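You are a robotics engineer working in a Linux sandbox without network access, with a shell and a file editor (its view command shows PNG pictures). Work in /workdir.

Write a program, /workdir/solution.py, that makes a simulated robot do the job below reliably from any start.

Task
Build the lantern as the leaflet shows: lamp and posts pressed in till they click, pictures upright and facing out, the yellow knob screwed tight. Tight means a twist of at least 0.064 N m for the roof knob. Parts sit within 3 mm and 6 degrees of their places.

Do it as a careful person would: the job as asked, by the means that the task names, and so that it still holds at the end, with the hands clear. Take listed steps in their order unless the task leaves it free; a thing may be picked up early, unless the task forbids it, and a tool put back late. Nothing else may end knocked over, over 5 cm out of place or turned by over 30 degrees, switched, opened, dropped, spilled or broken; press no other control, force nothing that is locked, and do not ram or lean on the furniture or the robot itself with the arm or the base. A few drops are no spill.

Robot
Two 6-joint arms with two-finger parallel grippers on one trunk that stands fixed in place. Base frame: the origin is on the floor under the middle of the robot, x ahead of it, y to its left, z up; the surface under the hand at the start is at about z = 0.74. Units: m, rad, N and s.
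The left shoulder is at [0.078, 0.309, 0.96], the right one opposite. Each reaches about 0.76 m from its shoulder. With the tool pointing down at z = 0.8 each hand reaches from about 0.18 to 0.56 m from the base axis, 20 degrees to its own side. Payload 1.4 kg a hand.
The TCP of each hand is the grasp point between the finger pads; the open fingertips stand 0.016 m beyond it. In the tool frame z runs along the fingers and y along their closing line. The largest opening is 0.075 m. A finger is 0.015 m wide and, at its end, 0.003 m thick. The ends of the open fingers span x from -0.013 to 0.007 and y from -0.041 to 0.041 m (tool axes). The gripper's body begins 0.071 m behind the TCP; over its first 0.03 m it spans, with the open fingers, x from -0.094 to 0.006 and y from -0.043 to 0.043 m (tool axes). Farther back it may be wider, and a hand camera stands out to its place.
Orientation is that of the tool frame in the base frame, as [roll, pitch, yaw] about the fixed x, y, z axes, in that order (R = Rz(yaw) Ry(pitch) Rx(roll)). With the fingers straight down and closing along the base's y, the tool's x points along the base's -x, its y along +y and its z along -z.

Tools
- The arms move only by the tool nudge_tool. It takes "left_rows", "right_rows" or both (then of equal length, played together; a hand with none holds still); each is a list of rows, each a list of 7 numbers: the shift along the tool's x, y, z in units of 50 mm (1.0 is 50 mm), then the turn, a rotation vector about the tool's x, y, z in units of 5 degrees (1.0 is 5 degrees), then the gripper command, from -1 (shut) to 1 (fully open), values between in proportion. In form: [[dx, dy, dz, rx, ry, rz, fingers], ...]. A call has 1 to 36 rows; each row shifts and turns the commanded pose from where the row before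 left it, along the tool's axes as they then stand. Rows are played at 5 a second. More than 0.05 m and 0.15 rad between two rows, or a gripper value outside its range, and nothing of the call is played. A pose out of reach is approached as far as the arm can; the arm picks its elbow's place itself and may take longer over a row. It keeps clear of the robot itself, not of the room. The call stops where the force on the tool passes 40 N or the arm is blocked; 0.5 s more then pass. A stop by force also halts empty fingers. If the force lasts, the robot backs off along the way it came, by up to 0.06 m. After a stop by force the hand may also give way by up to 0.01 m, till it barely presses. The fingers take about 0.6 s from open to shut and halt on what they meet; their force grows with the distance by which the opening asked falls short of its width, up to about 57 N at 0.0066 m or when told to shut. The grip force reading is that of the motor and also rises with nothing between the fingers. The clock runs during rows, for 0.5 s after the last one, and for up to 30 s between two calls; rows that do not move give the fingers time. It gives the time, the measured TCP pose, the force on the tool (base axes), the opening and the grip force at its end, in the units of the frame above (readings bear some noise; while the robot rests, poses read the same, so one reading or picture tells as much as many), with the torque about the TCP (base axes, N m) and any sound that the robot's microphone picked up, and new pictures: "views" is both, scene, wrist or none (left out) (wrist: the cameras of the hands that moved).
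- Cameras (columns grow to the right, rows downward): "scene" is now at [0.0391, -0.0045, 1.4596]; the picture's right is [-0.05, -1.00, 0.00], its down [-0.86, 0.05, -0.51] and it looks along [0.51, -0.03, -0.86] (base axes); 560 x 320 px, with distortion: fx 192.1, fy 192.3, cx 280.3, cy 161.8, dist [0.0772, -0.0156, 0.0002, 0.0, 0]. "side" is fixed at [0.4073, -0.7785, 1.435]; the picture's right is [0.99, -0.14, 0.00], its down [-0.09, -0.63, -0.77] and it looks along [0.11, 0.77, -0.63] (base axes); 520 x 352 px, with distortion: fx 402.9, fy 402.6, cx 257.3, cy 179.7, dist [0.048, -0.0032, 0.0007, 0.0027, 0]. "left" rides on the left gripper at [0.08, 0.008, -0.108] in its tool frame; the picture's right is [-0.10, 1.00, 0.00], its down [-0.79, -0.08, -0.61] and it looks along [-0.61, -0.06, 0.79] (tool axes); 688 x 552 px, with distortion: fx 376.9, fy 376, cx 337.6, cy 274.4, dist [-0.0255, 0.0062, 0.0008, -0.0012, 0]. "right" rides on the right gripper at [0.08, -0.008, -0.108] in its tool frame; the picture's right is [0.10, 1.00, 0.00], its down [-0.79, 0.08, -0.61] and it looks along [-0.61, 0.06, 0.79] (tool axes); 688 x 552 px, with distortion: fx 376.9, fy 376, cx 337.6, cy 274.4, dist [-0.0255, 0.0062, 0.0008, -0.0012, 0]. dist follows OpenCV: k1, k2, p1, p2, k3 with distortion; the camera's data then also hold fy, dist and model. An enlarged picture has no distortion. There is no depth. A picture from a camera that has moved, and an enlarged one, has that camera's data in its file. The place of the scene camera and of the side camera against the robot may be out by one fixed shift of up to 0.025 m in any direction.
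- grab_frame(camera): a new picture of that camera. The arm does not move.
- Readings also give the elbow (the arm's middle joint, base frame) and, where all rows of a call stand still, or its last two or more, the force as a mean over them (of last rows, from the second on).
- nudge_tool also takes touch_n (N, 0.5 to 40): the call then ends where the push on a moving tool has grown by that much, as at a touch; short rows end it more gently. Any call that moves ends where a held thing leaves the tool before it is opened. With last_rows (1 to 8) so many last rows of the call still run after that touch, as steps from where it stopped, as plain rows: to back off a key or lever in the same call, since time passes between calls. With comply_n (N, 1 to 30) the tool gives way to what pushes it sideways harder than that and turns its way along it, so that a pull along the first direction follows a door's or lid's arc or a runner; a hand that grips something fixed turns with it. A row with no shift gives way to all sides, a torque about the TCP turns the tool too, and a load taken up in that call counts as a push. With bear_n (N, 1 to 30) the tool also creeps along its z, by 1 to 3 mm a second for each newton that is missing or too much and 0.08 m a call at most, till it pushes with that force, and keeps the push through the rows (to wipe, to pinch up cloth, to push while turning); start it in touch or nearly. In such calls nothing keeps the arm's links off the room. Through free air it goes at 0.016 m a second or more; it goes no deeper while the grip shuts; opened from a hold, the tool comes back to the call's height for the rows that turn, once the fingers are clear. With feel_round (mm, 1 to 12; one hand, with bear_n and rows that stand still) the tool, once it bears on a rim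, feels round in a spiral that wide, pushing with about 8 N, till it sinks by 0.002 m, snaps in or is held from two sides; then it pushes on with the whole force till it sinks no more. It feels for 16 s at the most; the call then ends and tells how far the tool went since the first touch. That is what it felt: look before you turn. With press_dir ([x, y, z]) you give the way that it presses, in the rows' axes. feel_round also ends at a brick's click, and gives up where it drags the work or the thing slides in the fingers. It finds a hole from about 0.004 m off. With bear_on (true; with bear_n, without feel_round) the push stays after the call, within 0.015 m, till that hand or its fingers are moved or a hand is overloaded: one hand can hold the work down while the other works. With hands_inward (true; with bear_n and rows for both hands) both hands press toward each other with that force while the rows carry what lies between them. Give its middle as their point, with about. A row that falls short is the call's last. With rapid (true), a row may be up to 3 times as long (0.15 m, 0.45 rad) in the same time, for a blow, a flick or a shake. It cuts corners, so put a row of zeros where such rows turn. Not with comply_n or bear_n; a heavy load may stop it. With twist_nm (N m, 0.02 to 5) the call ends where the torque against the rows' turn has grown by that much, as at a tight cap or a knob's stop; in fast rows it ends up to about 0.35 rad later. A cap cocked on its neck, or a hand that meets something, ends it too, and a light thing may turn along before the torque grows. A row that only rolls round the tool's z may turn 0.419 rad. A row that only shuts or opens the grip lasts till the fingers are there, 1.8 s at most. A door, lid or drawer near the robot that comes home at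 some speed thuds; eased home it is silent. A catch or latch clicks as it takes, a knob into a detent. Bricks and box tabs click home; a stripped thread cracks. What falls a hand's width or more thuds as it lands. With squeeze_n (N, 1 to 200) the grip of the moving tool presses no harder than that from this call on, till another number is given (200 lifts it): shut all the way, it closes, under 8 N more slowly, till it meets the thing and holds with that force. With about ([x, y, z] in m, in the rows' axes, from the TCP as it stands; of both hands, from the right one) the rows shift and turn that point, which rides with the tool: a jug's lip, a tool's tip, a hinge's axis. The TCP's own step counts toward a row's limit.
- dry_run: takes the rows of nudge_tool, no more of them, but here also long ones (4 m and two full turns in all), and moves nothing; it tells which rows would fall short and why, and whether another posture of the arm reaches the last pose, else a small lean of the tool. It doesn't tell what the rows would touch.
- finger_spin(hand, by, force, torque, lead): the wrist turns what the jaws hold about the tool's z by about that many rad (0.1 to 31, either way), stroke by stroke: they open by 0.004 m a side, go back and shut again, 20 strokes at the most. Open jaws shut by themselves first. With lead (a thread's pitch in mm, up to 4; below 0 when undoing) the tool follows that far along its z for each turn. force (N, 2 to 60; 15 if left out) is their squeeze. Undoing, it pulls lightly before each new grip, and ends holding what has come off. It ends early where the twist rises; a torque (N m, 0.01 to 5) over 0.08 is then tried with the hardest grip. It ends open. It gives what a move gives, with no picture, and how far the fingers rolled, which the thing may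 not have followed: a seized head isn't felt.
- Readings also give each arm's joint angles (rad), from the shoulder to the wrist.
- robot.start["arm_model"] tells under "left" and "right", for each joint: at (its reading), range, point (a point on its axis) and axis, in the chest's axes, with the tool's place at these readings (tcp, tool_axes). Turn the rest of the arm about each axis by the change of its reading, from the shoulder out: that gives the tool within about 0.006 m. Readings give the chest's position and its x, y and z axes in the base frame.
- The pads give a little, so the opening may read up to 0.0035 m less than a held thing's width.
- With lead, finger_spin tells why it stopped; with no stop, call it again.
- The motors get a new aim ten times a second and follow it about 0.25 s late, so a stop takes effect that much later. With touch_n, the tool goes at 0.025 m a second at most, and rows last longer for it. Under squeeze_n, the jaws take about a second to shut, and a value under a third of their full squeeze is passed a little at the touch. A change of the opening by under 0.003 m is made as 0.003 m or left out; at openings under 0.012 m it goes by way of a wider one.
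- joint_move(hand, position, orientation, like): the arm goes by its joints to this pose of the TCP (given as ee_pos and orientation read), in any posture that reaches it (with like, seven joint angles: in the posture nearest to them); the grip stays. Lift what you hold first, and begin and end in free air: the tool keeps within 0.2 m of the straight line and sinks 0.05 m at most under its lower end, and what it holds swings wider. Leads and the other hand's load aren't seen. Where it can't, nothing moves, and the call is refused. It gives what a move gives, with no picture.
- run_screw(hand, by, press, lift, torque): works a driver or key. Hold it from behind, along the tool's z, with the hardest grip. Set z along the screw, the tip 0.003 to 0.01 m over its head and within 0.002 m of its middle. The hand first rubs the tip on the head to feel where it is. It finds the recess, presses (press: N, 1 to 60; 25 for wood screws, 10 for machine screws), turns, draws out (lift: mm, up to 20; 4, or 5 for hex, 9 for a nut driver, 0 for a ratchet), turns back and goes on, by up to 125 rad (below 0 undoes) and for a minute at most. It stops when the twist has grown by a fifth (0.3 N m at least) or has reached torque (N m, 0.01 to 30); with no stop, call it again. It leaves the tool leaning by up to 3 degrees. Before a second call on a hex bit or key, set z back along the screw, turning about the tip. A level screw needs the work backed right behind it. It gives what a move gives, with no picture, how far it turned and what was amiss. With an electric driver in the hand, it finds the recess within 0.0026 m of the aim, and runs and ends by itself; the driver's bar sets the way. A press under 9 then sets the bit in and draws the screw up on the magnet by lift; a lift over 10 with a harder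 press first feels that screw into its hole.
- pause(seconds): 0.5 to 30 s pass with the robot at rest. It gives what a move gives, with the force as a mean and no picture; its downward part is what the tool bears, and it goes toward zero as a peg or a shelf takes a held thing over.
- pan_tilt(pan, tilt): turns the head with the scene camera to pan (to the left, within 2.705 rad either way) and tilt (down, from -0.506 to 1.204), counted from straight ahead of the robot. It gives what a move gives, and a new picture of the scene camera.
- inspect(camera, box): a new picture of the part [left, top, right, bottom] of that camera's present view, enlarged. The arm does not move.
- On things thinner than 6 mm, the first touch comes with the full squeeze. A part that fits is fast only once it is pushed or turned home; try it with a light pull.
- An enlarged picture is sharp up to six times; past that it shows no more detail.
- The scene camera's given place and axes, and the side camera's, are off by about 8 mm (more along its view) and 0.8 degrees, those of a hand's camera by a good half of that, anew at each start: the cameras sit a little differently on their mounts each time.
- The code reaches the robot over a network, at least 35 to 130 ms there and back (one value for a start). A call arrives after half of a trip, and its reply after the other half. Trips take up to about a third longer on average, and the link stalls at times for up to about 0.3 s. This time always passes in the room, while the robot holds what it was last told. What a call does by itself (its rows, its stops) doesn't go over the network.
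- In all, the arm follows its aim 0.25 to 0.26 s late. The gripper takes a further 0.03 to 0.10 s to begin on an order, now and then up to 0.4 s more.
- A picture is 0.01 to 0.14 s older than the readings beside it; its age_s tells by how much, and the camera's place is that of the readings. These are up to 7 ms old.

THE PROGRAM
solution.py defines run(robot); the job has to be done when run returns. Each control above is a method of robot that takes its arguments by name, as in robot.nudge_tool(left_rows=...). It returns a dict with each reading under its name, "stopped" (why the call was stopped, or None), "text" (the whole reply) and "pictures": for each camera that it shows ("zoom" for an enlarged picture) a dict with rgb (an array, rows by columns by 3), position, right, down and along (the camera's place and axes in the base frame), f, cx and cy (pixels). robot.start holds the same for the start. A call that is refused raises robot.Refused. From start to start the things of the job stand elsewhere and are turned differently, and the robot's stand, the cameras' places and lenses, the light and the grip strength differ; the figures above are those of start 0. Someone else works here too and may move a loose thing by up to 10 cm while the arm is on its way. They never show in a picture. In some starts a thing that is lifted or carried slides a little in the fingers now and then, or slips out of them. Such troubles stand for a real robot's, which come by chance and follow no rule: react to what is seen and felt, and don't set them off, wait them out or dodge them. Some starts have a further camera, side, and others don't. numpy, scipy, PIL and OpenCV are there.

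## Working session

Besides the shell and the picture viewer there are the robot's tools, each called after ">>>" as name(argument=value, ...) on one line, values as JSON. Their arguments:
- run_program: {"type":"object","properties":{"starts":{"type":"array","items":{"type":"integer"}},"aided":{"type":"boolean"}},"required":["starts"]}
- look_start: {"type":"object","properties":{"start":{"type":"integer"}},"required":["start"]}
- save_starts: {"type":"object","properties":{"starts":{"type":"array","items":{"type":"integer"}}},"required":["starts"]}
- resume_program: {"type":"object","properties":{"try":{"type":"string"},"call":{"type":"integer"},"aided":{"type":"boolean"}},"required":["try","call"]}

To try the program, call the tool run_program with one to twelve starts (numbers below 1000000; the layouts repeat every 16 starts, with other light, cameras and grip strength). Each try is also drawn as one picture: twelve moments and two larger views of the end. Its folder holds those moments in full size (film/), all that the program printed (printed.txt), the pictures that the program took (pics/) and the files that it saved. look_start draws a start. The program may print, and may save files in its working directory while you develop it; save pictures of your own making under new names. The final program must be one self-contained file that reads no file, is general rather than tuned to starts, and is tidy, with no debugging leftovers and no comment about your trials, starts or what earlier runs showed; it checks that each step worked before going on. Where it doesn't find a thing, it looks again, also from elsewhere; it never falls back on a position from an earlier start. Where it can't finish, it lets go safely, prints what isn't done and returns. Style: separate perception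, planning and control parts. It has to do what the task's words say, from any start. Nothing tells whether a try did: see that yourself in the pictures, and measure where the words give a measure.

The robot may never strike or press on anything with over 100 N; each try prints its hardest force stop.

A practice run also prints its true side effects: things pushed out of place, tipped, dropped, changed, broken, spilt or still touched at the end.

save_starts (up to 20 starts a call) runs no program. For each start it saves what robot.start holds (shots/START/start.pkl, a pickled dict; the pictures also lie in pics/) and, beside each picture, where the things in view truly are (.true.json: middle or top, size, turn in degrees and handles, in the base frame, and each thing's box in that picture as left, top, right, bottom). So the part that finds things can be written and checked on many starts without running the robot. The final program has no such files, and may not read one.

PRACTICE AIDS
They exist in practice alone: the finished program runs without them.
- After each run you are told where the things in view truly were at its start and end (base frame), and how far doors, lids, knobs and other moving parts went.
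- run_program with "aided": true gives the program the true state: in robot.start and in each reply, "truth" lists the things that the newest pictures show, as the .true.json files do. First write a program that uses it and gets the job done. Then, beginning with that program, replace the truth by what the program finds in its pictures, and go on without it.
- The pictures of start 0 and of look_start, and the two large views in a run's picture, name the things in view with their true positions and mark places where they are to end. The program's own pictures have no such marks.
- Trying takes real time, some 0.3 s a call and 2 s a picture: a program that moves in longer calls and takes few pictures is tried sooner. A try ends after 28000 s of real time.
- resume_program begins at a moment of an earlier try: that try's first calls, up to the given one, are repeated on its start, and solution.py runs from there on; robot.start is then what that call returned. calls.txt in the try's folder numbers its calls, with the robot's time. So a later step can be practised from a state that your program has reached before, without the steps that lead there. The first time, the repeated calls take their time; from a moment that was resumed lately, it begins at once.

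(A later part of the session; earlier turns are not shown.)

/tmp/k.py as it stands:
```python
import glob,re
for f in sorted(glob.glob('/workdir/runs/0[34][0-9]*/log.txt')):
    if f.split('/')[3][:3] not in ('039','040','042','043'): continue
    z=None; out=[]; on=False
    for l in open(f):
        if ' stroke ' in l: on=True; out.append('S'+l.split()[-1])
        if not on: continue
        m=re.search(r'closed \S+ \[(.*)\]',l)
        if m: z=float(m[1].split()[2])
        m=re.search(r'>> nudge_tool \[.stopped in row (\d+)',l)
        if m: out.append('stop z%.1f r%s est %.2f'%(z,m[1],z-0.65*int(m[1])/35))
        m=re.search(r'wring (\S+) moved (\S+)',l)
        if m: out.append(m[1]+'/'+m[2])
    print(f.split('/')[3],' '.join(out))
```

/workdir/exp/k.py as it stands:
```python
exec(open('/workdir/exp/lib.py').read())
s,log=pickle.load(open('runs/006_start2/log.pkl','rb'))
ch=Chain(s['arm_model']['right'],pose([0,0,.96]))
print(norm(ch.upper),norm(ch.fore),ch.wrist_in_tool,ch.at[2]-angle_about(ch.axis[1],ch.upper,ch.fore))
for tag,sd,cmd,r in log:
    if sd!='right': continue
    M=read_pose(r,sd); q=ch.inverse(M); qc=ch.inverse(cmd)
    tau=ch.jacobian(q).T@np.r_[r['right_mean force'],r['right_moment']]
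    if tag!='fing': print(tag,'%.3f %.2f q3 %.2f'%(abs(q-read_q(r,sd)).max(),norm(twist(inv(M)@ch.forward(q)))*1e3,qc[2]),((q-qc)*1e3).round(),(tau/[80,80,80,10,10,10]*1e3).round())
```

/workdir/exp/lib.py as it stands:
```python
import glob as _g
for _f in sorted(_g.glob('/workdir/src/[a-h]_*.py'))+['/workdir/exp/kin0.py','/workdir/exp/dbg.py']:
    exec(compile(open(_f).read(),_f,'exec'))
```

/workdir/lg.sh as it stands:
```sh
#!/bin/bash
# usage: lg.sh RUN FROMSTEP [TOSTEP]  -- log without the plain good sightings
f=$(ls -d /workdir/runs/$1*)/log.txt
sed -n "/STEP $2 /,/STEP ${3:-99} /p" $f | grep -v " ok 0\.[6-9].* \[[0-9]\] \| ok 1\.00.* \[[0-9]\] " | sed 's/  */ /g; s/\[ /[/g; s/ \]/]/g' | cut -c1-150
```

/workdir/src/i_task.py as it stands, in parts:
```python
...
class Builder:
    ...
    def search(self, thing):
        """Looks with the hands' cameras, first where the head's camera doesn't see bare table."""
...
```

>>> run_program(starts=[112,113,114,115,116,117,119,122,124,125,126,127])

```text
start 112: the program ran to its end; ended at 1486 s after 671 calls; force stops 0; side effects: none; picture: runs/044_start112/film.png
truly, at the start (base frame, m): lantern base middle [0.39, -0.094, 0.753], turned 53.0 degrees; picture panel middle [0.5, -0.28, 0.789], turned -90.0 degrees; picture panel middle [0.56, -0.28, 0.789], turned -90.0 degrees; picture panel middle [0.5, -0.39, 0.789], turned -90.0 degrees; picture panel middle [0.56, -0.39, 0.789], turned -90.0 degrees; lantern roof middle [0.356, -0.31, 0.772], turned -94.0 degrees; corner post middle [0.53, 0.195, 0.798], turned -90.0 degrees; corner post middle [0.53, 0.145, 0.798], turned -90.0 degrees; corner post middle [0.53, 0.095, 0.798], turned -90.0 degrees; corner post middle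 [0.53, 0.045, 0.798], turned -90.0 degrees; candle lamp middle [0.374, 0.146, 0.758], turned -130.0 degrees; roof knob middle [0.608, 0.269, 0.752], turned 148.0 degrees; leaflet middle [0.73, -0.107, 0.873], turned -74.0 degrees
truly, at the end (base frame, m): lantern base middle [0.305, -0.091, 0.753], turned -91.0 degrees; picture panel middle [0.263, -0.09, 0.811], turned -91.0 degrees; picture panel middle [0.306, -0.05, 0.811], turned 179.0 degrees; picture panel middle [0.305, -0.133, 0.811], turned -1.0 degrees; picture panel middle [0.347, -0.093, 0.811], turned 89.0 degrees; lantern roof middle [0.306, -0.091, 0.883], turned -92.0 degrees; corner post middle [0.346, -0.134, 0.806], turned 179.0 degrees; corner post middle [0.262, -0.132, 0.806], turned 178.0 degrees; corner post middle [0.348, -0.05, 0.806], turned 179.0 degrees; corner post middle [0.264, -0.048, 0.806], turned 179.0 degrees; candle lamp middle [0.305, -0.091, 0.783], turned -1.0 degrees; roof knob middle [0.306, -0.091, 0.921], turned -155.0 degrees
Setback: the lamp does not go in
END real 2283s cpu 64s

start 113: the program ran to its end; ended at 1545 s after 673 calls; force stops 0; side effects: none; picture: runs/044_start113/film.png
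truly, at the start (base frame, m): lantern base middle [0.391, 0.0, 0.753], turned 72.0 degrees; picture panel middle [0.45, -0.18, 0.789], turned -90.0 degrees; picture panel middle [0.51, -0.18, 0.789], turned -90.0 degrees; picture panel middle [0.45, -0.29, 0.789], turned -90.0 degrees; picture panel middle [0.51, -0.29, 0.789], turned -90.0 degrees; lantern roof middle [0.321, -0.195, 0.772], turned 72.0 degrees; corner post middle [0.48, 0.295, 0.798], turned -90.0 degrees; corner post middle [0.48, 0.245, 0.798], turned -90.0 degrees; corner post middle [0.48, 0.195, 0.798], turned -90.0 degrees; corner post middle [0.48, 0.145, 0.798], turned -90.0 degrees; candle lamp middle [0.417, 0.344, 0.758], turned -90.0 degrees; roof knob middle [0.547, 0.167, 0.752], turned 44.0 degrees; leaflet middle [0.695, -0.129, 0.873], turned -76.0 degrees
truly, at the end (base frame, m): lantern base middle [0.291, -0.063, 0.753], turned 0.0 degrees; picture panel middle [0.291, -0.021, 0.811], turned 180.0 degrees; picture panel middle [0.333, -0.064, 0.811], turned 89.0 degrees; picture panel middle [0.249, -0.063, 0.811], turned -90.0 degrees; picture panel middle [0.29, -0.105, 0.811], turned -1.0 degrees; lantern roof middle [0.291, -0.063, 0.883], turned 89.0 degrees; corner post middle [0.333, -0.105, 0.806], turned -179.0 degrees; corner post middle [0.249, -0.105, 0.806], turned -180.0 degrees; corner post middle [0.333, -0.021, 0.806], turned -180.0 degrees; corner post middle [0.249, -0.021, 0.806], turned -180.0 degrees; candle lamp middle [0.291, -0.063, 0.783], turned 90.0 degrees; roof knob middle [0.291, -0.063, 0.921], turned 24.0 degrees; cap block middle [0.37, -0.78, 0.755], turned -90.0 degrees
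END real 2365s cpu 62s

start 114: the program ran to its end; ended at 1483 s after 656 calls; force stops 0; side effects: none; picture: runs/044_start114/film.png
truly, at the start (base frame, m): lantern base middle [0.345, -0.028, 0.753], turned -36.0 degrees; picture panel middle [0.45, -0.18, 0.789], turned -90.0 degrees; picture panel middle [0.51, -0.18, 0.789], turned -90.0 degrees; picture panel middle [0.45, -0.29, 0.789], turned -90.0 degrees; picture panel middle [0.51, -0.29, 0.789], turned -90.0 degrees; lantern roof middle [0.337, -0.291, 0.772], turned -97.0 degrees; corner post middle [0.48, 0.295, 0.798], turned -90.0 degrees; corner post middle [0.48, 0.245, 0.798], turned -90.0 degrees; corner post middle [0.48, 0.195, 0.798], turned -90.0 degrees; corner post middle [0.48, 0.145, 0.798], turned -90.0 degrees; candle lamp middle [0.487, 0.035, 0.758], turned 89.0 degrees; roof knob middle [0.587, 0.259, 0.752], turned 145.0 degrees; leaflet middle [0.708, -0.124, 0.873], turned -76.0 degrees
truly, at the end (base frame, m): lantern base middle [0.27, -0.068, 0.753], turned -85.0 degrees; picture panel middle [0.266, -0.026, 0.811], turned -175.0 degrees; picture panel middle [0.228, -0.072, 0.811], turned -85.0 degrees; picture panel middle [0.274, -0.11, 0.811], turned 5.0 degrees; picture panel middle [0.311, -0.064, 0.811], turned 95.0 degrees; lantern roof middle [0.269, -0.068, 0.883], turned -175.0 degrees; corner post middle [0.315, -0.106, 0.806], turned -174.0 degrees; corner post middle [0.232, -0.114, 0.806], turned -173.0 degrees; corner post middle [0.308, -0.023, 0.806], turned -172.0 degrees; corner post middle [0.224, -0.03, 0.806], turned -172.0 degrees; candle lamp middle [0.27, -0.068, 0.783], turned 96.0 degrees; roof knob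 middle [0.269, -0.068, 0.921], turned 2.0 degrees; cap block middle [0.37, -0.78, 0.755], turned -90.0 degrees
END real 2302s cpu 61s

start 115: the program ran to its end; ended at 1470 s after 657 calls; force stops 0; side effects: none; picture: runs/044_start115/film.png
truly, at the start (base frame, m): lantern base middle [0.367, 0.247, 0.753], turned -93.0 degrees; picture panel middle [0.45, -0.28, 0.789], turned -90.0 degrees; picture panel middle [0.51, -0.28, 0.789], turned -90.0 degrees; picture panel middle [0.45, -0.39, 0.789], turned -90.0 degrees; picture panel middle [0.51, -0.39, 0.789], turned -90.0 degrees; lantern roof middle [0.321, -0.218, 0.772], turned -103.0 degrees; corner post middle [0.48, 0.195, 0.798], turned -90.0 degrees; corner post middle [0.48, 0.145, 0.798], turned -90.0 degrees; corner post middle [0.48, 0.095, 0.798], turned -90.0 degrees; corner post middle [0.48, 0.045, 0.798], turned -90.0 degrees; candle lamp middle [0.498, -0.096, 0.758], turned -29.0 degrees; roof knob middle [0.573, 0.2, 0.752], turned 122.0 degrees
truly, at the end (base frame, m): lantern base middle [0.282, -0.07, 0.753], turned 90.0 degrees; picture panel middle [0.24, -0.069, 0.811], turned -90.0 degrees; picture panel middle [0.283, -0.028, 0.811], turned 180.0 degrees; picture panel middle [0.282, -0.112, 0.811], turned 0.0 degrees; picture panel middle [0.324, -0.07, 0.811], turned 90.0 degrees; lantern roof middle [0.283, -0.069, 0.883], turned -90.0 degrees; corner post middle [0.324, -0.112, 0.806], turned -179.0 degrees; corner post middle [0.24, -0.111, 0.806], turned 180.0 degrees; corner post middle [0.325, -0.028, 0.806], turned 180.0 degrees; corner post middle [0.241, -0.028, 0.806], turned -180.0 degrees; candle lamp middle [0.282, -0.07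, 0.783], turned -91.0 degrees; roof knob middle [0.283, -0.069, 0.921], turned 180.0 degrees
END real 2230s cpu 56s

start 116: the program ran to its end; ended at 1459 s after 661 calls; force stops 0; side effects: none; picture: runs/044_start116/film.png
truly, at the start (base frame, m): lantern base middle [0.463, -0.048, 0.753], turned -108.0 degrees; picture panel middle [0.45, -0.23, 0.789], turned -90.0 degrees; picture panel middle [0.51, -0.23, 0.789], turned -90.0 degrees; picture panel middle [0.45, -0.34, 0.789], turned -90.0 degrees; picture panel middle [0.51, -0.34, 0.789], turned -90.0 degrees; lantern roof middle [0.297, -0.314, 0.772], turned -150.0 degrees; corner post middle [0.48, 0.245, 0.798], turned -90.0 degrees; corner post middle [0.48, 0.195, 0.798], turned -90.0 degrees; corner post middle [0.48, 0.145, 0.798], turned -90.0 degrees; corner post middle [0.48, 0.095, 0.798], turned -90.0 degrees; candle lamp middle [0.374, 0.312, 0.758], turned 142.0 degrees; roof knob middle [0.282, -0.07, 0.752], turned -121.0 degrees; leaflet middle [0.698, 0.043, 0.873], turned -79.0 degrees
truly, at the end (base frame, m): lantern base middle [0.276, -0.067, 0.753], turned -178.0 degrees; picture panel middle [0.274, -0.025, 0.811], turned -178.0 degrees; picture panel middle [0.234, -0.069, 0.811], turned -88.0 degrees; picture panel middle [0.278, -0.11, 0.811], turned 2.0 degrees; picture panel middle [0.318, -0.066, 0.811], turned 92.0 degrees; lantern roof middle [0.276, -0.067, 0.883], turned -88.0 degrees; corner post middle [0.32, -0.107, 0.806], turned -177.0 degrees; corner post middle [0.236, -0.111, 0.806], turned -176.0 degrees; corner post middle [0.316, -0.023, 0.806], turned -174.0 degrees; corner post middle [0.232, -0.027, 0.806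], turned -176.0 degrees; candle lamp middle [0.276, -0.067, 0.783], turned 93.0 degrees; roof knob middle [0.276, -0.067, 0.921], turned 40.0 degrees
END real 2291s cpu 57s

start 117: the program ran to its end; ended at 1494 s after 655 calls; force stops 0; side effects: none; picture: runs/044_start117/film.png
truly, at the start (base frame, m): lantern base middle [0.447, -0.018, 0.753], turned -25.0 degrees; picture panel middle [0.45, -0.18, 0.789], turned -90.0 degrees; picture panel middle [0.51, -0.18, 0.789], turned -90.0 degrees; picture panel middle [0.45, -0.29, 0.789], turned -90.0 degrees; picture panel middle [0.51, -0.29, 0.789], turned -90.0 degrees; lantern roof middle [0.317, -0.261, 0.772], turned 121.0 degrees; corner post middle [0.48, 0.295, 0.798], turned -90.0 degrees; corner post middle [0.48, 0.245, 0.798], turned -90.0 degrees; corner post middle [0.48, 0.195, 0.798], turned -90.0 degrees; corner post middle [0.48, 0.145, 0.798], turned -90.0 degrees; candle lamp middle [0.319, 0.328, 0.758], turned 127.0 degrees; roof knob middle [0.553, 0.22, 0.752], turned 58.0 degrees
truly, at the end (base frame, m): lantern base middle [0.277, -0.066, 0.753], turned 90.0 degrees; picture panel middle [0.277, -0.023, 0.811], turned -180.0 degrees; picture panel middle [0.319, -0.065, 0.811], turned 90.0 degrees; picture panel middle [0.235, -0.066, 0.811], turned -90.0 degrees; picture panel middle [0.278, -0.108, 0.811], turned 0.0 degrees; lantern roof middle [0.277, -0.066, 0.883], turned -90.0 degrees; corner post middle [0.32, -0.107, 0.806], turned -180.0 degrees; corner post middle [0.236, -0.108, 0.806], turned -179.0 degrees; corner post middle [0.319, -0.023, 0.806], turned -179.0 degrees; corner post middle [0.235, -0.024, 0.806], turned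 -179.0 degrees; candle lamp middle [0.277, -0.066, 0.783], turned -90.0 degrees; roof knob middle [0.277, -0.066, 0.921], turned -51.0 degrees; cap block middle [0.37, -0.78, 0.755], turned -90.0 degrees
END real 2262s cpu 61s

start 119: the program ran to its end; ended at 1439 s after 641 calls; force stops 0; side effects: none; picture: runs/044_start119/film.png
truly, at the start (base frame, m): lantern base middle [0.422, -0.003, 0.753], turned -107.0 degrees; picture panel middle [0.45, -0.18, 0.789], turned -90.0 degrees; picture panel middle [0.51, -0.18, 0.789], turned -90.0 degrees; picture panel middle [0.45, -0.29, 0.789], turned -90.0 degrees; picture panel middle [0.51, -0.29, 0.789], turned -90.0 degrees; lantern roof middle [0.339, -0.241, 0.772], turned 157.0 degrees; corner post middle [0.48, 0.295, 0.798], turned -90.0 degrees; corner post middle [0.48, 0.245, 0.798], turned -90.0 degrees; corner post middle [0.48, 0.195, 0.798], turned -90.0 degrees; corner post middle [0.48, 0.145, 0.798], turned -90.0 degrees; candle lamp middle [0.489, 0.383, 0.758], turned -135.0 degrees; roof knob middle [0.536, 0.079, 0.752], turned 80.0 degrees
truly, at the end (base frame, m): lantern base middle [0.289, -0.069, 0.753], turned 180.0 degrees; picture panel middle [0.246, -0.068, 0.811], turned -90.0 degrees; picture panel middle [0.289, -0.027, 0.811], turned 180.0 degrees; picture panel middle [0.289, -0.111, 0.811], turned 0.0 degrees; picture panel middle [0.331, -0.069, 0.811], turned 90.0 degrees; lantern roof middle [0.289, -0.069, 0.883], turned 89.0 degrees; corner post middle [0.33, -0.111, 0.806], turned 180.0 degrees; corner post middle [0.246, -0.111, 0.806], turned 180.0 degrees; corner post middle [0.331, -0.027, 0.806], turned -180.0 degrees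; corner post middle [0.247, -0.027, 0.806], turned 180.0 degrees; candle lamp middle [0.289, -0.069, 0.783], turned 89.0 degrees; roof knob middle [0.289, -0.069, 0.921], turned 137.0 degrees; cap block middle [0.37, -0.78, 0.755], turned -90.0 degrees
END real 2211s cpu 57s

start 122: the program ran to its end; ended at 1434 s after 626 calls; force stops 0; side effects: none; picture: runs/044_start122/film.png
truly, at the start (base frame, m): lantern base middle [0.383, -0.105, 0.753], turned 32.0 degrees; picture panel middle [0.5, -0.23, 0.789], turned -90.0 degrees; picture panel middle [0.56, -0.23, 0.789], turned -90.0 degrees; picture panel middle [0.5, -0.34, 0.789], turned -90.0 degrees; picture panel middle [0.56, -0.34, 0.789], turned -90.0 degrees; lantern roof middle [0.362, -0.361, 0.772], turned 134.0 degrees; corner post middle [0.53, 0.245, 0.798], turned -90.0 degrees; corner post middle [0.53, 0.195, 0.798], turned -90.0 degrees; corner post middle [0.53, 0.145, 0.798], turned -90.0 degrees; corner post middle [0.53, 0.095, 0.798], turned -90.0 degrees; candle lamp middle [0.566, 0.017, 0.758], turned 177.0 degrees; roof knob middle [0.404, 0.228, 0.752], turned 44.0 degrees; leaflet middle [0.724, -0.15, 0.873], turned -90.0 degrees
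truly, at the end (base frame, m): lantern base middle [0.305, -0.081, 0.753], turned -89.0 degrees; picture panel middle [0.263, -0.082, 0.811], turned -89.0 degrees; picture panel middle [0.305, -0.039, 0.811], turned -179.0 degrees; picture panel middle [0.306, -0.123, 0.811], turned 1.0 degrees; picture panel middle [0.347, -0.081, 0.811], turned 91.0 degrees; lantern roof middle [0.306, -0.081, 0.883], turned 91.0 degrees; corner post middle [0.348, -0.122, 0.806], turned -179.0 degrees; corner post middle [0.264, -0.123, 0.806], turned -179.0 degrees; corner post middle [0.347, -0.038, 0.806], turned -179.0 degrees; corner post middle [0.263, -0.039, 0.806], turned -179.0 degrees; candle lamp middle [0.305, -0.081, 0.783], turned -1.0 degrees; roof knob middle [0.306, -0.081, 0.921], turned -151.0 degrees
END real 2227s cpu 57s

start 124: the program ran to its end; ended at 1489 s after 682 calls; force stops 0; side effects: none; picture: runs/044_start124/film.png
truly, at the start (base frame, m): lantern base middle [0.47, -0.229, 0.753], turned -103.0 degrees; picture panel middle [0.45, -0.38, 0.789], turned -90.0 degrees; picture panel middle [0.51, -0.38, 0.789], turned -90.0 degrees; picture panel middle [0.45, -0.49, 0.789], turned -90.0 degrees; picture panel middle [0.51, -0.49, 0.789], turned -90.0 degrees; lantern roof middle [0.304, -0.249, 0.772], turned 9.0 degrees; corner post middle [0.48, 0.095, 0.798], turned -90.0 degrees; corner post middle [0.48, 0.045, 0.798], turned -90.0 degrees; corner post middle [0.48, -0.005, 0.798], turned -90.0 degrees; corner post middle [0.48, -0.055, 0.798], turned -90.0 degrees; candle lamp middle [0.51, 0.199, 0.758], turned 23.0 degrees; roof knob middle [0.334, 0.065, 0.752], turned -14.0 degrees; leaflet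 middle [0.706, -0.274, 0.873], turned -81.0 degrees
truly, at the end (base frame, m): lantern base middle [0.328, -0.151, 0.753], turned 66.0 degrees; picture panel middle [0.311, -0.189, 0.811], turned -24.0 degrees; picture panel middle [0.29, -0.134, 0.811], turned -114.0 degrees; picture panel middle [0.366, -0.168, 0.811], turned 66.0 degrees; picture panel middle [0.346, -0.113, 0.811], turned 156.0 degrees; lantern roof middle [0.329, -0.151, 0.883], turned -24.0 degrees; corner post middle [0.35, -0.206, 0.806], turned -24.0 degrees; corner post middle [0.273, -0.172, 0.806], turned 157.0 degrees; corner post middle [0.384, -0.129, 0.806], turned -24.0 degrees; corner post middle [0.307, -0.095, 0.806], turned -25.0 degrees; candle lamp middle [0.328, -0.151, 0.783], turned -24.0 degrees; roof knob middle [0.329, -0.151, 0.921], turned 164.0 degrees
END real 2257s cpu 60s

start 125: the program ran to its end; ended at 1503 s after 642 calls; force stops 0; side effects: none; picture: runs/044_start125/film.png
truly, at the start (base frame, m): lantern base middle [0.383, -0.08, 0.753], turned 161.0 degrees; picture panel middle [0.45, -0.28, 0.789], turned -90.0 degrees; picture panel middle [0.51, -0.28, 0.789], turned -90.0 degrees; picture panel middle [0.45, -0.39, 0.789], turned -90.0 degrees; picture panel middle [0.51, -0.39, 0.789], turned -90.0 degrees; lantern roof middle [0.286, -0.352, 0.772], turned 168.0 degrees; corner post middle [0.48, 0.195, 0.798], turned -90.0 degrees; corner post middle [0.48, 0.145, 0.798], turned -90.0 degrees; corner post middle [0.48, 0.095, 0.798], turned -90.0 degrees; corner post middle [0.48, 0.045, 0.798], turned -90.0 degrees; candle lamp middle [0.253, -0.192, 0.758], turned -81.0 degrees; roof knob middle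 [0.305, 0.107, 0.752], turned -14.0 degrees; leaflet middle [0.674, -0.184, 0.873], turned -82.0 degrees
truly, at the end (base frame, m): lantern base middle [0.29, -0.073, 0.753], turned 178.0 degrees; picture panel middle [0.247, -0.072, 0.811], turned -92.0 degrees; picture panel middle [0.291, -0.031, 0.811], turned 178.0 degrees; picture panel middle [0.289, -0.116, 0.811], turned -2.0 degrees; picture panel middle [0.332, -0.074, 0.811], turned 88.0 degrees; lantern roof middle [0.29, -0.073, 0.883], turned -2.0 degrees; corner post middle [0.33, -0.116, 0.806], turned 179.0 degrees; corner post middle [0.246, -0.114, 0.806], turned 179.0 degrees; corner post middle [0.333, -0.032, 0.806], turned 179.0 degrees; corner post middle [0.249, -0.03, 0.806], turned 179.0 degrees; candle lamp middle [0.29, -0.073, 0.783], turned 178.0 degrees; roof knob middle [0.29, -0.073, 0.921], turned -92.0 degrees
END real 2285s cpu 60s

start 126: the program ran to its end; ended at 1513 s after 666 calls; force stops 0; side effects: none; picture: runs/044_start126/film.png
truly, at the start (base frame, m): lantern base middle [0.311, 0.011, 0.753], turned -161.0 degrees; picture panel middle [0.45, -0.13, 0.789], turned -90.0 degrees; picture panel middle [0.51, -0.13, 0.789], turned -90.0 degrees; picture panel middle [0.45, -0.24, 0.789], turned -90.0 degrees; picture panel middle [0.51, -0.24, 0.789], turned -90.0 degrees; lantern roof middle [0.309, -0.231, 0.772], turned -114.0 degrees; corner post middle [0.48, 0.345, 0.798], turned -90.0 degrees; corner post middle [0.48, 0.295, 0.798], turned -90.0 degrees; corner post middle [0.48, 0.245, 0.798], turned -90.0 degrees; corner post middle [0.48, 0.195, 0.798], turned -90.0 degrees; candle lamp middle [0.531, 0.287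, 0.758], turned 47.0 degrees; roof knob middle [0.242, 0.135, 0.752], turned -54.0 degrees; cap block middle [0.37, -0.73, 0.755], turned -90.0 degrees
truly, at the end (base frame, m): lantern base middle [0.281, -0.069, 0.753], turned -88.0 degrees; picture panel middle [0.28, -0.027, 0.811], turned -178.0 degrees; picture panel middle [0.323, -0.067, 0.811], turned 91.0 degrees; picture panel middle [0.239, -0.07, 0.811], turned -88.0 degrees; picture panel middle [0.283, -0.111, 0.811], turned 2.0 degrees; lantern roof middle [0.282, -0.068, 0.883], turned 2.0 degrees; corner post middle [0.325, -0.109, 0.806], turned -175.0 degrees; corner post middle [0.241, -0.112, 0.806], turned -177.0 degrees; corner post middle [0.322, -0.025, 0.806], turned -175.0 degrees; corner post middle [0.238, -0.028, 0.806], turned -177.0 degrees; candle lamp middle [0.281, -0.069, 0.783], turned -178.0 degrees; roof knob middle [0.282, -0.068, 0.921], turned -174.0 degrees; cap block middle [0.37, -0.73, 0.755], turned -90.0 degrees
Setback: the roof is not where it was
END real 2296s cpu 79s

start 127: the program ran to its end; ended at 1477 s after 668 calls; force stops 0; side effects: none; picture: runs/044_start127/film.png
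truly, at the start (base frame, m): lantern base middle [0.485, -0.007, 0.753], turned 141.0 degrees; picture panel middle [0.45, -0.18, 0.789], turned -90.0 degrees; picture panel middle [0.51, -0.18, 0.789], turned -90.0 degrees; picture panel middle [0.45, -0.29, 0.789], turned -90.0 degrees; picture panel middle [0.51, -0.29, 0.789], turned -90.0 degrees; lantern roof middle [0.298, -0.231, 0.772], turned -79.0 degrees; corner post middle [0.48, 0.295, 0.798], turned -90.0 degrees; corner post middle [0.48, 0.245, 0.798], turned -90.0 degrees; corner post middle [0.48, 0.195, 0.798], turned -90.0 degrees; corner post middle [0.48, 0.145, 0.798], turned -90.0 degrees; candle lamp middle [0.35, 0.339, 0.758], turned -46.0 degrees; roof knob middle [0.576, 0.23, 0.752], turned -52.0 degrees; leaflet middle [0.693, -0.041, 0.873], turned -90.0 degrees
truly, at the end (base frame, m): lantern base middle [0.283, -0.067, 0.753], turned 90.0 degrees; picture panel middle [0.283, -0.025, 0.811], turned -180.0 degrees; picture panel middle [0.325, -0.066, 0.811], turned 90.0 degrees; picture panel middle [0.24, -0.067, 0.811], turned -90.0 degrees; picture panel middle [0.283, -0.109, 0.811], turned 0.0 degrees; lantern roof middle [0.283, -0.067, 0.883], turned -90.0 degrees; corner post middle [0.325, -0.109, 0.806], turned -179.0 degrees; corner post middle [0.241, -0.109, 0.806], turned -179.0 degrees; corner post middle [0.324, -0.025, 0.806], turned -179.0 degrees; corner post middle [0.241, -0.025, 0.806], turned -180.0 degrees; candle lamp middle [0.283, -0.067, 0.783], turned 90.0 degrees; roof knob middle [0.283, -0.067, 0.921], turned -154.0 degrees; cap block middle [0.37, -0.78, 0.755], turned -90.0 degrees
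END real 2278s cpu 61s
```

```bash
cd /workdir && sed -i "s/not in ('039','040','042','043')/not in ('044',)/; s#0\[34\]\[0-9\]#04[0-9]#" /tmp/k.py && python /tmp/k.py; echo; grep -h -c "" runs/044_start*/log.txt | tr '\n' ' '; echo; for d in runs/044_start*; do echo "$d: $(grep -h SETBACK $d/log.txt | grep -v torque | sed 's/ *SETBACK//' | tr '\n' ';')"; done; echo; grep -E "ok [0-9.]+/[0-9]+ \[[0-9]+, [0-9]+, [0-9]+" runs/044_start*/log.txt | python -c "
import sys,re
for l in sys.stdin:
    m=re.search(r'\[(\d+), (\d+), (\d+)',l)
    if int(m[1])-int(m[2])>10: print(re.sub(r' +',' ',l.strip())[9:170])
"
```

```text
044_start112 S35 stop z54.6 r6 est 54.49 0.03/6 -0.04/0 0.24/-0 0.00/1 0.13/2 0.13/1 0.16/-0 0.21/0 0.21/-0
044_start113 S35 stop z55.0 r28 est 54.48 0.09/5 0.08/0 0.20/2 0.22/-0 0.19/0
044_start114 S35 stop z55.1 r31 est 54.52 0.04/7 -0.06/6 0.19/-0 0.18/0 0.03/4 0.17/2 0.18/0 0.20/0
044_start115 S35 stop z55.0 r30 est 54.44 -0.09/14 0.10/5 -0.04/11 -0.03/9 0.11/9 -0.08/5 0.08/7 0.09/5 0.08/6 0.07/7 0.08/5 0.05/5 stop z54.6 r5 est 54.51 0.03/5 0.17/3 0.20/0 0.19/-0
044_start116 S35 stop z55.3 r29 est 54.76 -0.01/7 0.08/1 0.15/2 0.12/2 -0.02/2 0.14/0 0.02/3 0.20/0 0.21/0 0.18/2
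044_start117 S35 stop z55.3 r35 est 54.65 0.12/5 0.15/-0 0.11/-0 0.19/0 0.19/0 0.18/1
044_start119 S35 stop z55.2 r32 est 54.61 0.08/6 0.01/3 0.09/2 0.21/0 0.21/0 0.21/0
044_start122 S35 stop z55.1 r31 est 54.52 -0.00/6 0.19/2 0.17/2 0.19/-0
044_start124 S35 stop z54.6 r3 est 54.54 -0.16/11 0.13/3 0.14/5 0.22/0 0.21/0
044_start125 S35 stop z55.3 r35 est 54.65 0.15/4 0.18/2 0.21/0
044_start126 S35 stop z55.2 r30 est 54.64 0.09/2 0.11/3 0.10/2 0.21/-0 0.21/0 0.20/1
044_start127 S35 stop z55.1 r27 est 54.60 -0.03/5 -0.01/-0 -0.00/2 -0.06/0 0.20/-0 0.21/0 0.21/0

604 582 574 569 586 557 553 530 580 563 590 573 
runs/044_start112: [115] the lamp does not go in;
runs/044_start113: 
runs/044_start114: 
runs/044_start115: 
runs/044_start116: 
runs/044_start117: 
runs/044_start119: 
runs/044_start122: 
runs/044_start124: 
runs/044_start125: 
runs/044_start126: [159] the roof is not where it was;
runs/044_start127: 

start112/log.txt:[225] v107 left post ok 0.95/213 [12, 1, 12] [ 0.8 -0.4 -1.4] [-0.3 -0.9 -0.4]
start112/log.txt:[227] v108 left post ok 0.94/230 [29, 5, 5] [0.1 1. 1.2] [ 1. -0.1 0. ]
start112/log.txt:[316] v144 left post ok 0.94/205 [35, 7, 7] [-0. -1.3 -1.4] [-1. 0. -0.1]
start113/log.txt:[231] v096 left post ok 0.93/231 [40, 2, 2] [ 0.5 0.2 -1. ] [-0.4 -0.4 0.1]
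start113/log.txt:[291] v120 left post ok 0.88/220 [78, 2, 2] [ 0.4 -0.4 -2.4] [ 0. -0.3 0.3]
start113/log.txt:[356] v158 right panel ok 0.97/134 [31, 1, 1] [-1.4 -0.2 -0.4] [ 0.2 -0.4 -0.2]
start113/log.txt:[424] v214 right panel ok 0.82/126 [52, 12, 12] [-0.7 -0.6 -0.6] [0.8 0.2 1.1]
start114/log.txt:[230] v096 left post ok 0.76/221 [36, 1, 1] [-0.1 0.4 -1.6] [0.2 0.1 0. ]
start114/log.txt:[283] v118 left post ok 0.92/213 [26, 1, 1] [-0. -1. -2.1] [-1. 0.1 0. ]
start124/log.txt:[227] v097 right post ok 0.95/217 [33, 1, 1] [ 0.1 0.1 -1.9] [ 0.6 -0.3 0.2]
start127/log.txt:[248] v103 left post ok 0.93/232 [71, 0, 0] [-0.2 -0.1 -2.1] [-0.2 0.1 0. ]
start127/log.txt:[277] v115 left post ok 0.90/229 [23, 0, 0] [-0.2 -0.1 -1.3] [-0. 0.1 0.1]
start127/log.txt:[382] v187 right panel ok 0.99/135 [178, 4, 4] [-1.2 -0.3 -1.1] [ 0.2 -1.5 -0.3]
```

View /workdir/runs/044_start116/film.png

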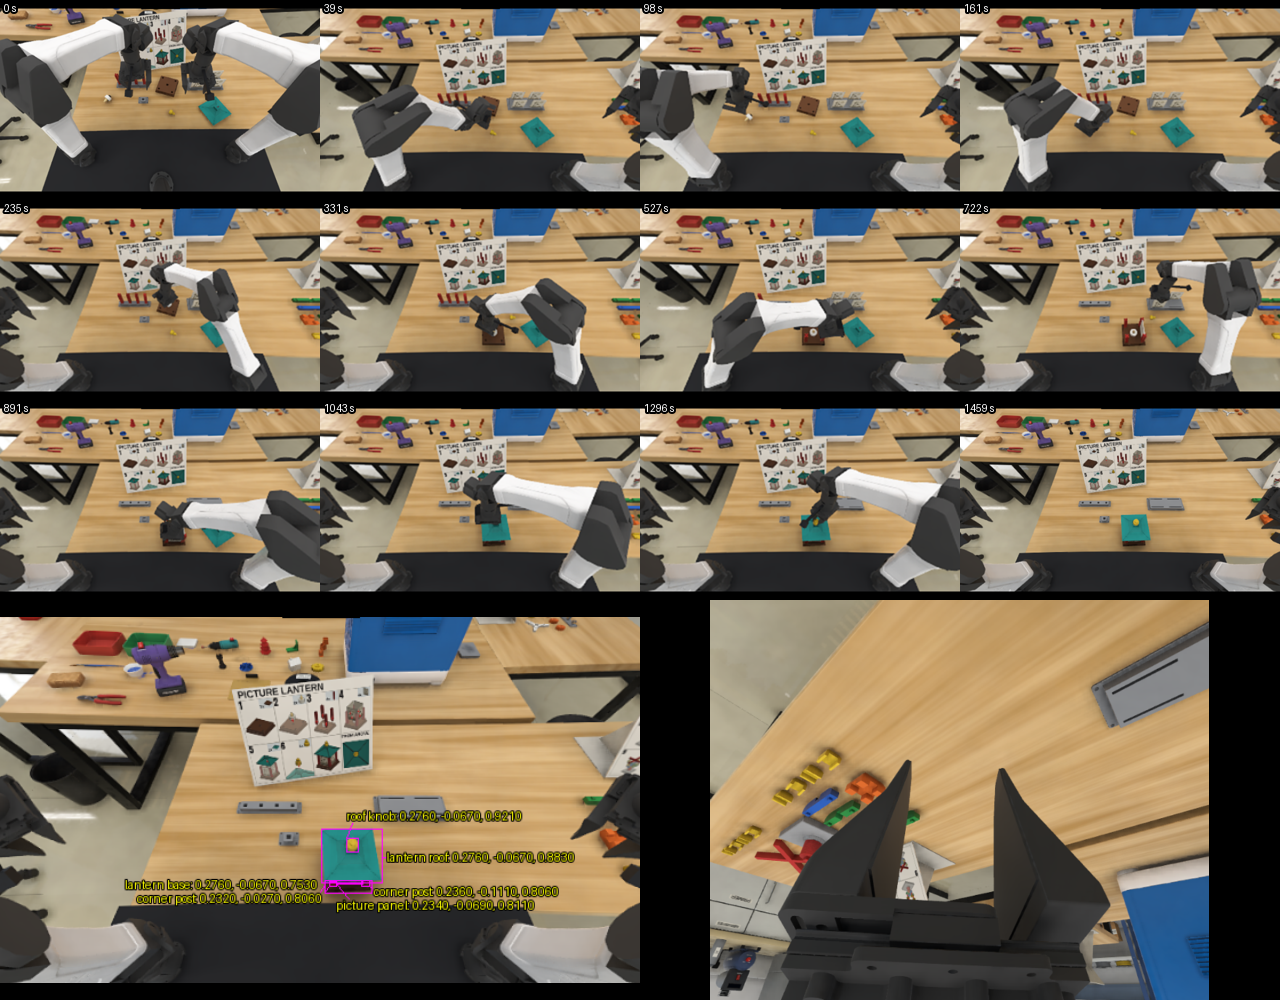

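```bash
cd /workdir && ./lg.sh 044_start116 5 8 | cut -c1-150 | head -90; sed -n 1,62p src/c_parts.py
```

```text
[177] STEP 5 post 1 real 467s
[178] PLAN post from [482.7 92.3 797.9] left w16 c=0.4 tilt -20 yaw -0 -> [237. -26.3 766.] 0.1s
[182] v078 left post ok 0.86/246 [20] [1.4 -0.9 -0.5] [0. -0.1 -4.6]
[184] settle [1.5 0.8] [0.5 0.6 -0.8] [-0. -0. 0.1]
[187] settle [0.1 1.] [-1. -0.1 -0.7] [0.1 0.2 -0.3]
[188] v079 left post ok 0.87/239 [43] [0.8 -1. -0.9] [0.1 0.1 -2.7]
[189] settle [0.4] [0.3 -0.1 -0.4] [-0.1 0.1 0.1]
[191] closed 15.1 
[193] v080 left post ok 0.79/231 [4, 4, 4] [-1. 0.2 0.5] [0.3 -0. -2.7]
[193] hold w 15.1 [0.5 -0.4 -0.4 0.6 0.1 2.6] [True]
[195] v081 left post ok 0.83/239 [1, 1, 1] [-0. 0.3 0.3] [-0.1 0.1 -0.2]
[195] watch [1.4 2.6 27.3 0.2 -0.3 -0.1] aside 2.6
[201] settle [1.1 0.7 0.7 1.9 1.1 0.3] [-0.2 -0.2 -0.7] [0. -0.1 -0.2]
[202] v083 left post ok 0.84/238 [0, 0, 0] [-0.1 0.1 0.2] [-0.1 0.1 -0.1]
[202] watch [0.1 -0.6 14.4 -0. -0. -0.3] aside 0.6
[204] push 3 [-0.9 0. -4.1]
[205] v085 left post ok 0.81/225 [0, 0, 0] [-0. 0.2 0.2] [-0.1 0. -0.]
[205] watch [0.6 -0.3 4.7 -0.1 -0.2 -0.4] aside 0.7
[206] push 6 [-0.3 0.4 -4.4]
[207] push 12 [0. 1. -1.]
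[208] >> nudge_tool ['heard: snap']
[208] push 17 [0. 1.4 -1.6]
[212] left True True [0.1 -0.1 -0.4 -0.1 0.4 -0.4]
[212] STEP 6 post 2 real 577s
[213] PLAN post from [482.7 142.5 797.9] left w16 c=0.4 tilt -20 yaw -0 -> [320.6 -26.3 765.9] 0.1s
[217] settle [0.1] [0.1 0.1 1.7] [0. -0.4 0.2]
[219] settle [1.] [0.8 0.4 0.4] [0. -0.3 0.2]
[220] v091 left post ok 0.87/240 [37] [0.7 -1.2 -0.4] [-0.1 0. -2.5]
[221] settle [0.3] [0.2 -0.3 0.1] [-0.1 0.2 -0.]
[223] closed 15.1 
[225] v092 left post ok 0.94/239 [4, 3, 4] [-0.7 0.2 0.1] [0.5 1. -3.1]
[225] hold w 15.1 [-0.4 -0.5 -0.2 0.6 0.9 3.] [True]
[227] v093 left post ok 0.88/236 [0, 0, 0] [-0.1 -0.1 -0.4] [0.4 0.1 -0.1]
[227] watch [0.6 1.4 25.9 0. -0.1 0.1] aside 1.4
[229] settle [0.7 0.2] [-0.1 -0.1 -0.4] [-0.1 0. 0.1]
[230] v095 left post ok 0.89/237 [0, 0, 0] [-0.1 -0.3 -0.3] [0.1 0.1 -0.1]
[230] watch [-0.2 -0.5 14.4 -0.1 -0. 0.1] aside 0.5
[232] push 3 [-0.5 -0.1 -6.1]
[233] v097 left post ok 0.87/228 [0, 0, 0] [-0.1 -0.2 -0.1] [0.1 0. -0.1]
[233] watch [0.6 -0.7 4.5 -0.1 -0.1 0.] aside 0.7
[234] push 6 [-0.2 0.6 -2.8]
[235] >> nudge_tool ['heard: snap']
[235] push 12 [-0.4 1.1 -3.4]
[239] left True True [0.4 -0.6 -0.2 -0. 0.3 -0.6]
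[239] STEP 7 post 3 real 656s
[240] PLAN post from [482.9 192.5 797.9] left w16 c=0.4 tilt -20 yaw -0 -> [236.4 -110.1 766.] 0.1s
[244] settle [1.] [-0.8 0.4 -0.9] [0. -0. 0.4]
[246] settle [0.8] [-0.2 0.5 0.6] [0. -0. 0.3]
[247] v103 left post ok 0.88/243 [32] [0.4 -0.9 -0.4] [-0.1 0.1 -2.3]
[248] settle [0.9] [0.8 -0.3 0.6] [-0.3 -0.1 -0.1]
[250] closed 15.1 
[252] v104 left post ok 0.81/224 [3, 2, 3] [-0.5 -0.1 0.6] [0.1 0.2 -2.6]
[252] hold w 15.1 [-0.1 -0.2 -0.4 0.8 0.3 2.5] [True]
[254] v105 left post ok 0.91/245 [4, 3, 4] [0.2 0.5 0.6] [-0.2 0.1 0.9]
[254] watch [-0.6 1. 23.8 -0.3 0.3 0.4] aside 1.0
[257] settle [2.3 1.9 0.6] [-0.3 0.5 -0.6] [0.1 0.3 0.4]
[258] v107 left post ok 0.90/247 [1, 1, 1] [-0. 0.3 0.4] [-0.1 0.1 0.5]
[258] watch [-0.6 -0.1 14.6 -0.2 0.1 0.6] aside 0.7
[260] push 3 [-0.3 0.5 -0.2]
[261] push 5 [-0.2 0.3 -0.4]
[262] v109 left post ok 0.89/246 [0, 0, 0] [0. 0.3 0.3] [-0.2 0. 0.4]
[262] watch [-1.4 -0. 11.6 -0.1 0. 0.9] aside 1.5
[264] v111 left post ok 0.90/247 [0, 0, 0] [0. 0.3 0.4] [-0.2 0. 0.1]
[264] watch [-1.5 0.1 11.7 -0.2 -0.2 0.7] aside 1.5
[267] v113 left post ok 0.90/246 [0, 0, 0] [0. 0.3 0.2] [-0.1 0. 0.2]
[267] watch [-1.1 1. 20.8 -0.1 -0.3 1.1] aside 1.1
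[268] settle [1.3] [0.3 0.5 0.2] [0. -0. 0.5]
[269] v115 left post ok 0.90/246 [0, 0, 0] [-0. 0.1 0.2] [-0.1 0. 0.2]
[269] watch [-0.5 1.3 15.2 0.2 -0. 0.3] aside 1.3
[270] settle [0.5] [-0.4 0.3 0.6] [0.1 -0.1 0.2]
[271] v117 left post ok 0.92/248 [0, 0, 0] [0. 0.2 0.2] [-0.1 -0. 0.1]
[271] watch [-0.5 -0.3 15.5 0.2 0.1 0.2] aside 0.5
[273] push 3 [-0.5 0.2 -7.7]
[274] v119 left post ok 0.87/227 [0, 0, 0] [-0. 0.2 0.2] [-0.1 0.1 -0.3]
[274] watch [0.1 -0.2 1.6 0.1 0.2 -0.3] aside 0.3
[275] push 6 [0. 0.7 -1.4]
[276] >> nudge_tool ['heard: snap']
[276] push 12 [-0.6 0.6 -1.8]
[280] left True True [0.1 0.1 -0. -0.1 0.1 0.6]
[280] STEP 8 post 4 real 785s


# ---------------------------------------------------------------- the kit and the hand (mm)

TABLE = 0.74
CORNER = 42
POST_HEIGHT = 92
SKIRT = 8
BOSS = 54.3
QUARTERS = [turn(EZ * k * 90 * DEG) for k in range(4)]


def at(x, y, z):
    return pose(np.array([x, y, z]) * MM)


def lying(height, middle, slope=0):
    return at(0, 0, height) @ turn(EY * (90 + slope) * DEG) @ at(0, 0, -middle)


def moved(corners, shift=(0, 0, 0), mirror=(1, 1, 1)):
    return (np.array(corners) + shift) * mirror


@dataclass(eq=False)
class Kind:
    """What all things of one sort have in common."""
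    name: str
    shape: Shape
    bulk: list              # convex bodies to keep clear of
    rests: list             # the ways it lies on the table
    sides: int = 1          # turns about its z that leave it looking the same
    slots: tuple = ()       # where it holds other things
    width: float = 0        # across the grip
    floor: float = 0        # how far down its z the fingers reach
    bite: float = 0         # how far below its axis they reach while it lies
    depth: float = 0        # how far it goes into its seat
    started: float = 3      # how far in it is once it stands by itself
    tilt: float = 0         # the handiest tilt of the hand, in degrees
    weight: float = 0       # in N, where it is enough to bend the arm
    ends: tuple = ()        # for a grip along its axis: both faces' z, and how far past the axis the fingers reach

    def __post_init__(self):
        self.paints = [self.shape.solids[0].paint]
        self.bulk = Shape([Solid(corners) for corners in self.bulk])
        self.skin = self.bulk.skin(7 * MM)
        feet = self.bulk.corners[self.bulk.corners[:, 2] == self.bulk.corners[:, 2].min()]
        self.feet = feet if self.sides <= 4 else feet.mean(0, keepdims=True)
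        self.spins = [turn(EZ * k * 2 * np.pi / self.sides) for k in range(self.sides)]


def post_shape():
    top = POST_HEIGHT
    ribs = [moved(block((1.85, 8), (1.85, 8), (0, top - 3)) + block((3.35, 8), (3.35, 8), (0, top)), mirror=(a, b, 1))
            for a in (-1, 1) for b in (-1, 1)]
    core = block(8.3, 8.3, (0, top - 3)) + block(6.1, 6.1, (0, top))
    peg = block(10, 10, (-10.7, 0)) + block(7.4, 7.4, (-12, 0))
    return Shape([Solid(corners, 'red') for corners in ribs + [core, peg]])


def roof_shape():
    walls = [moved(wall, mirror=(a, a, 1)) for a in (-1, 1)
```

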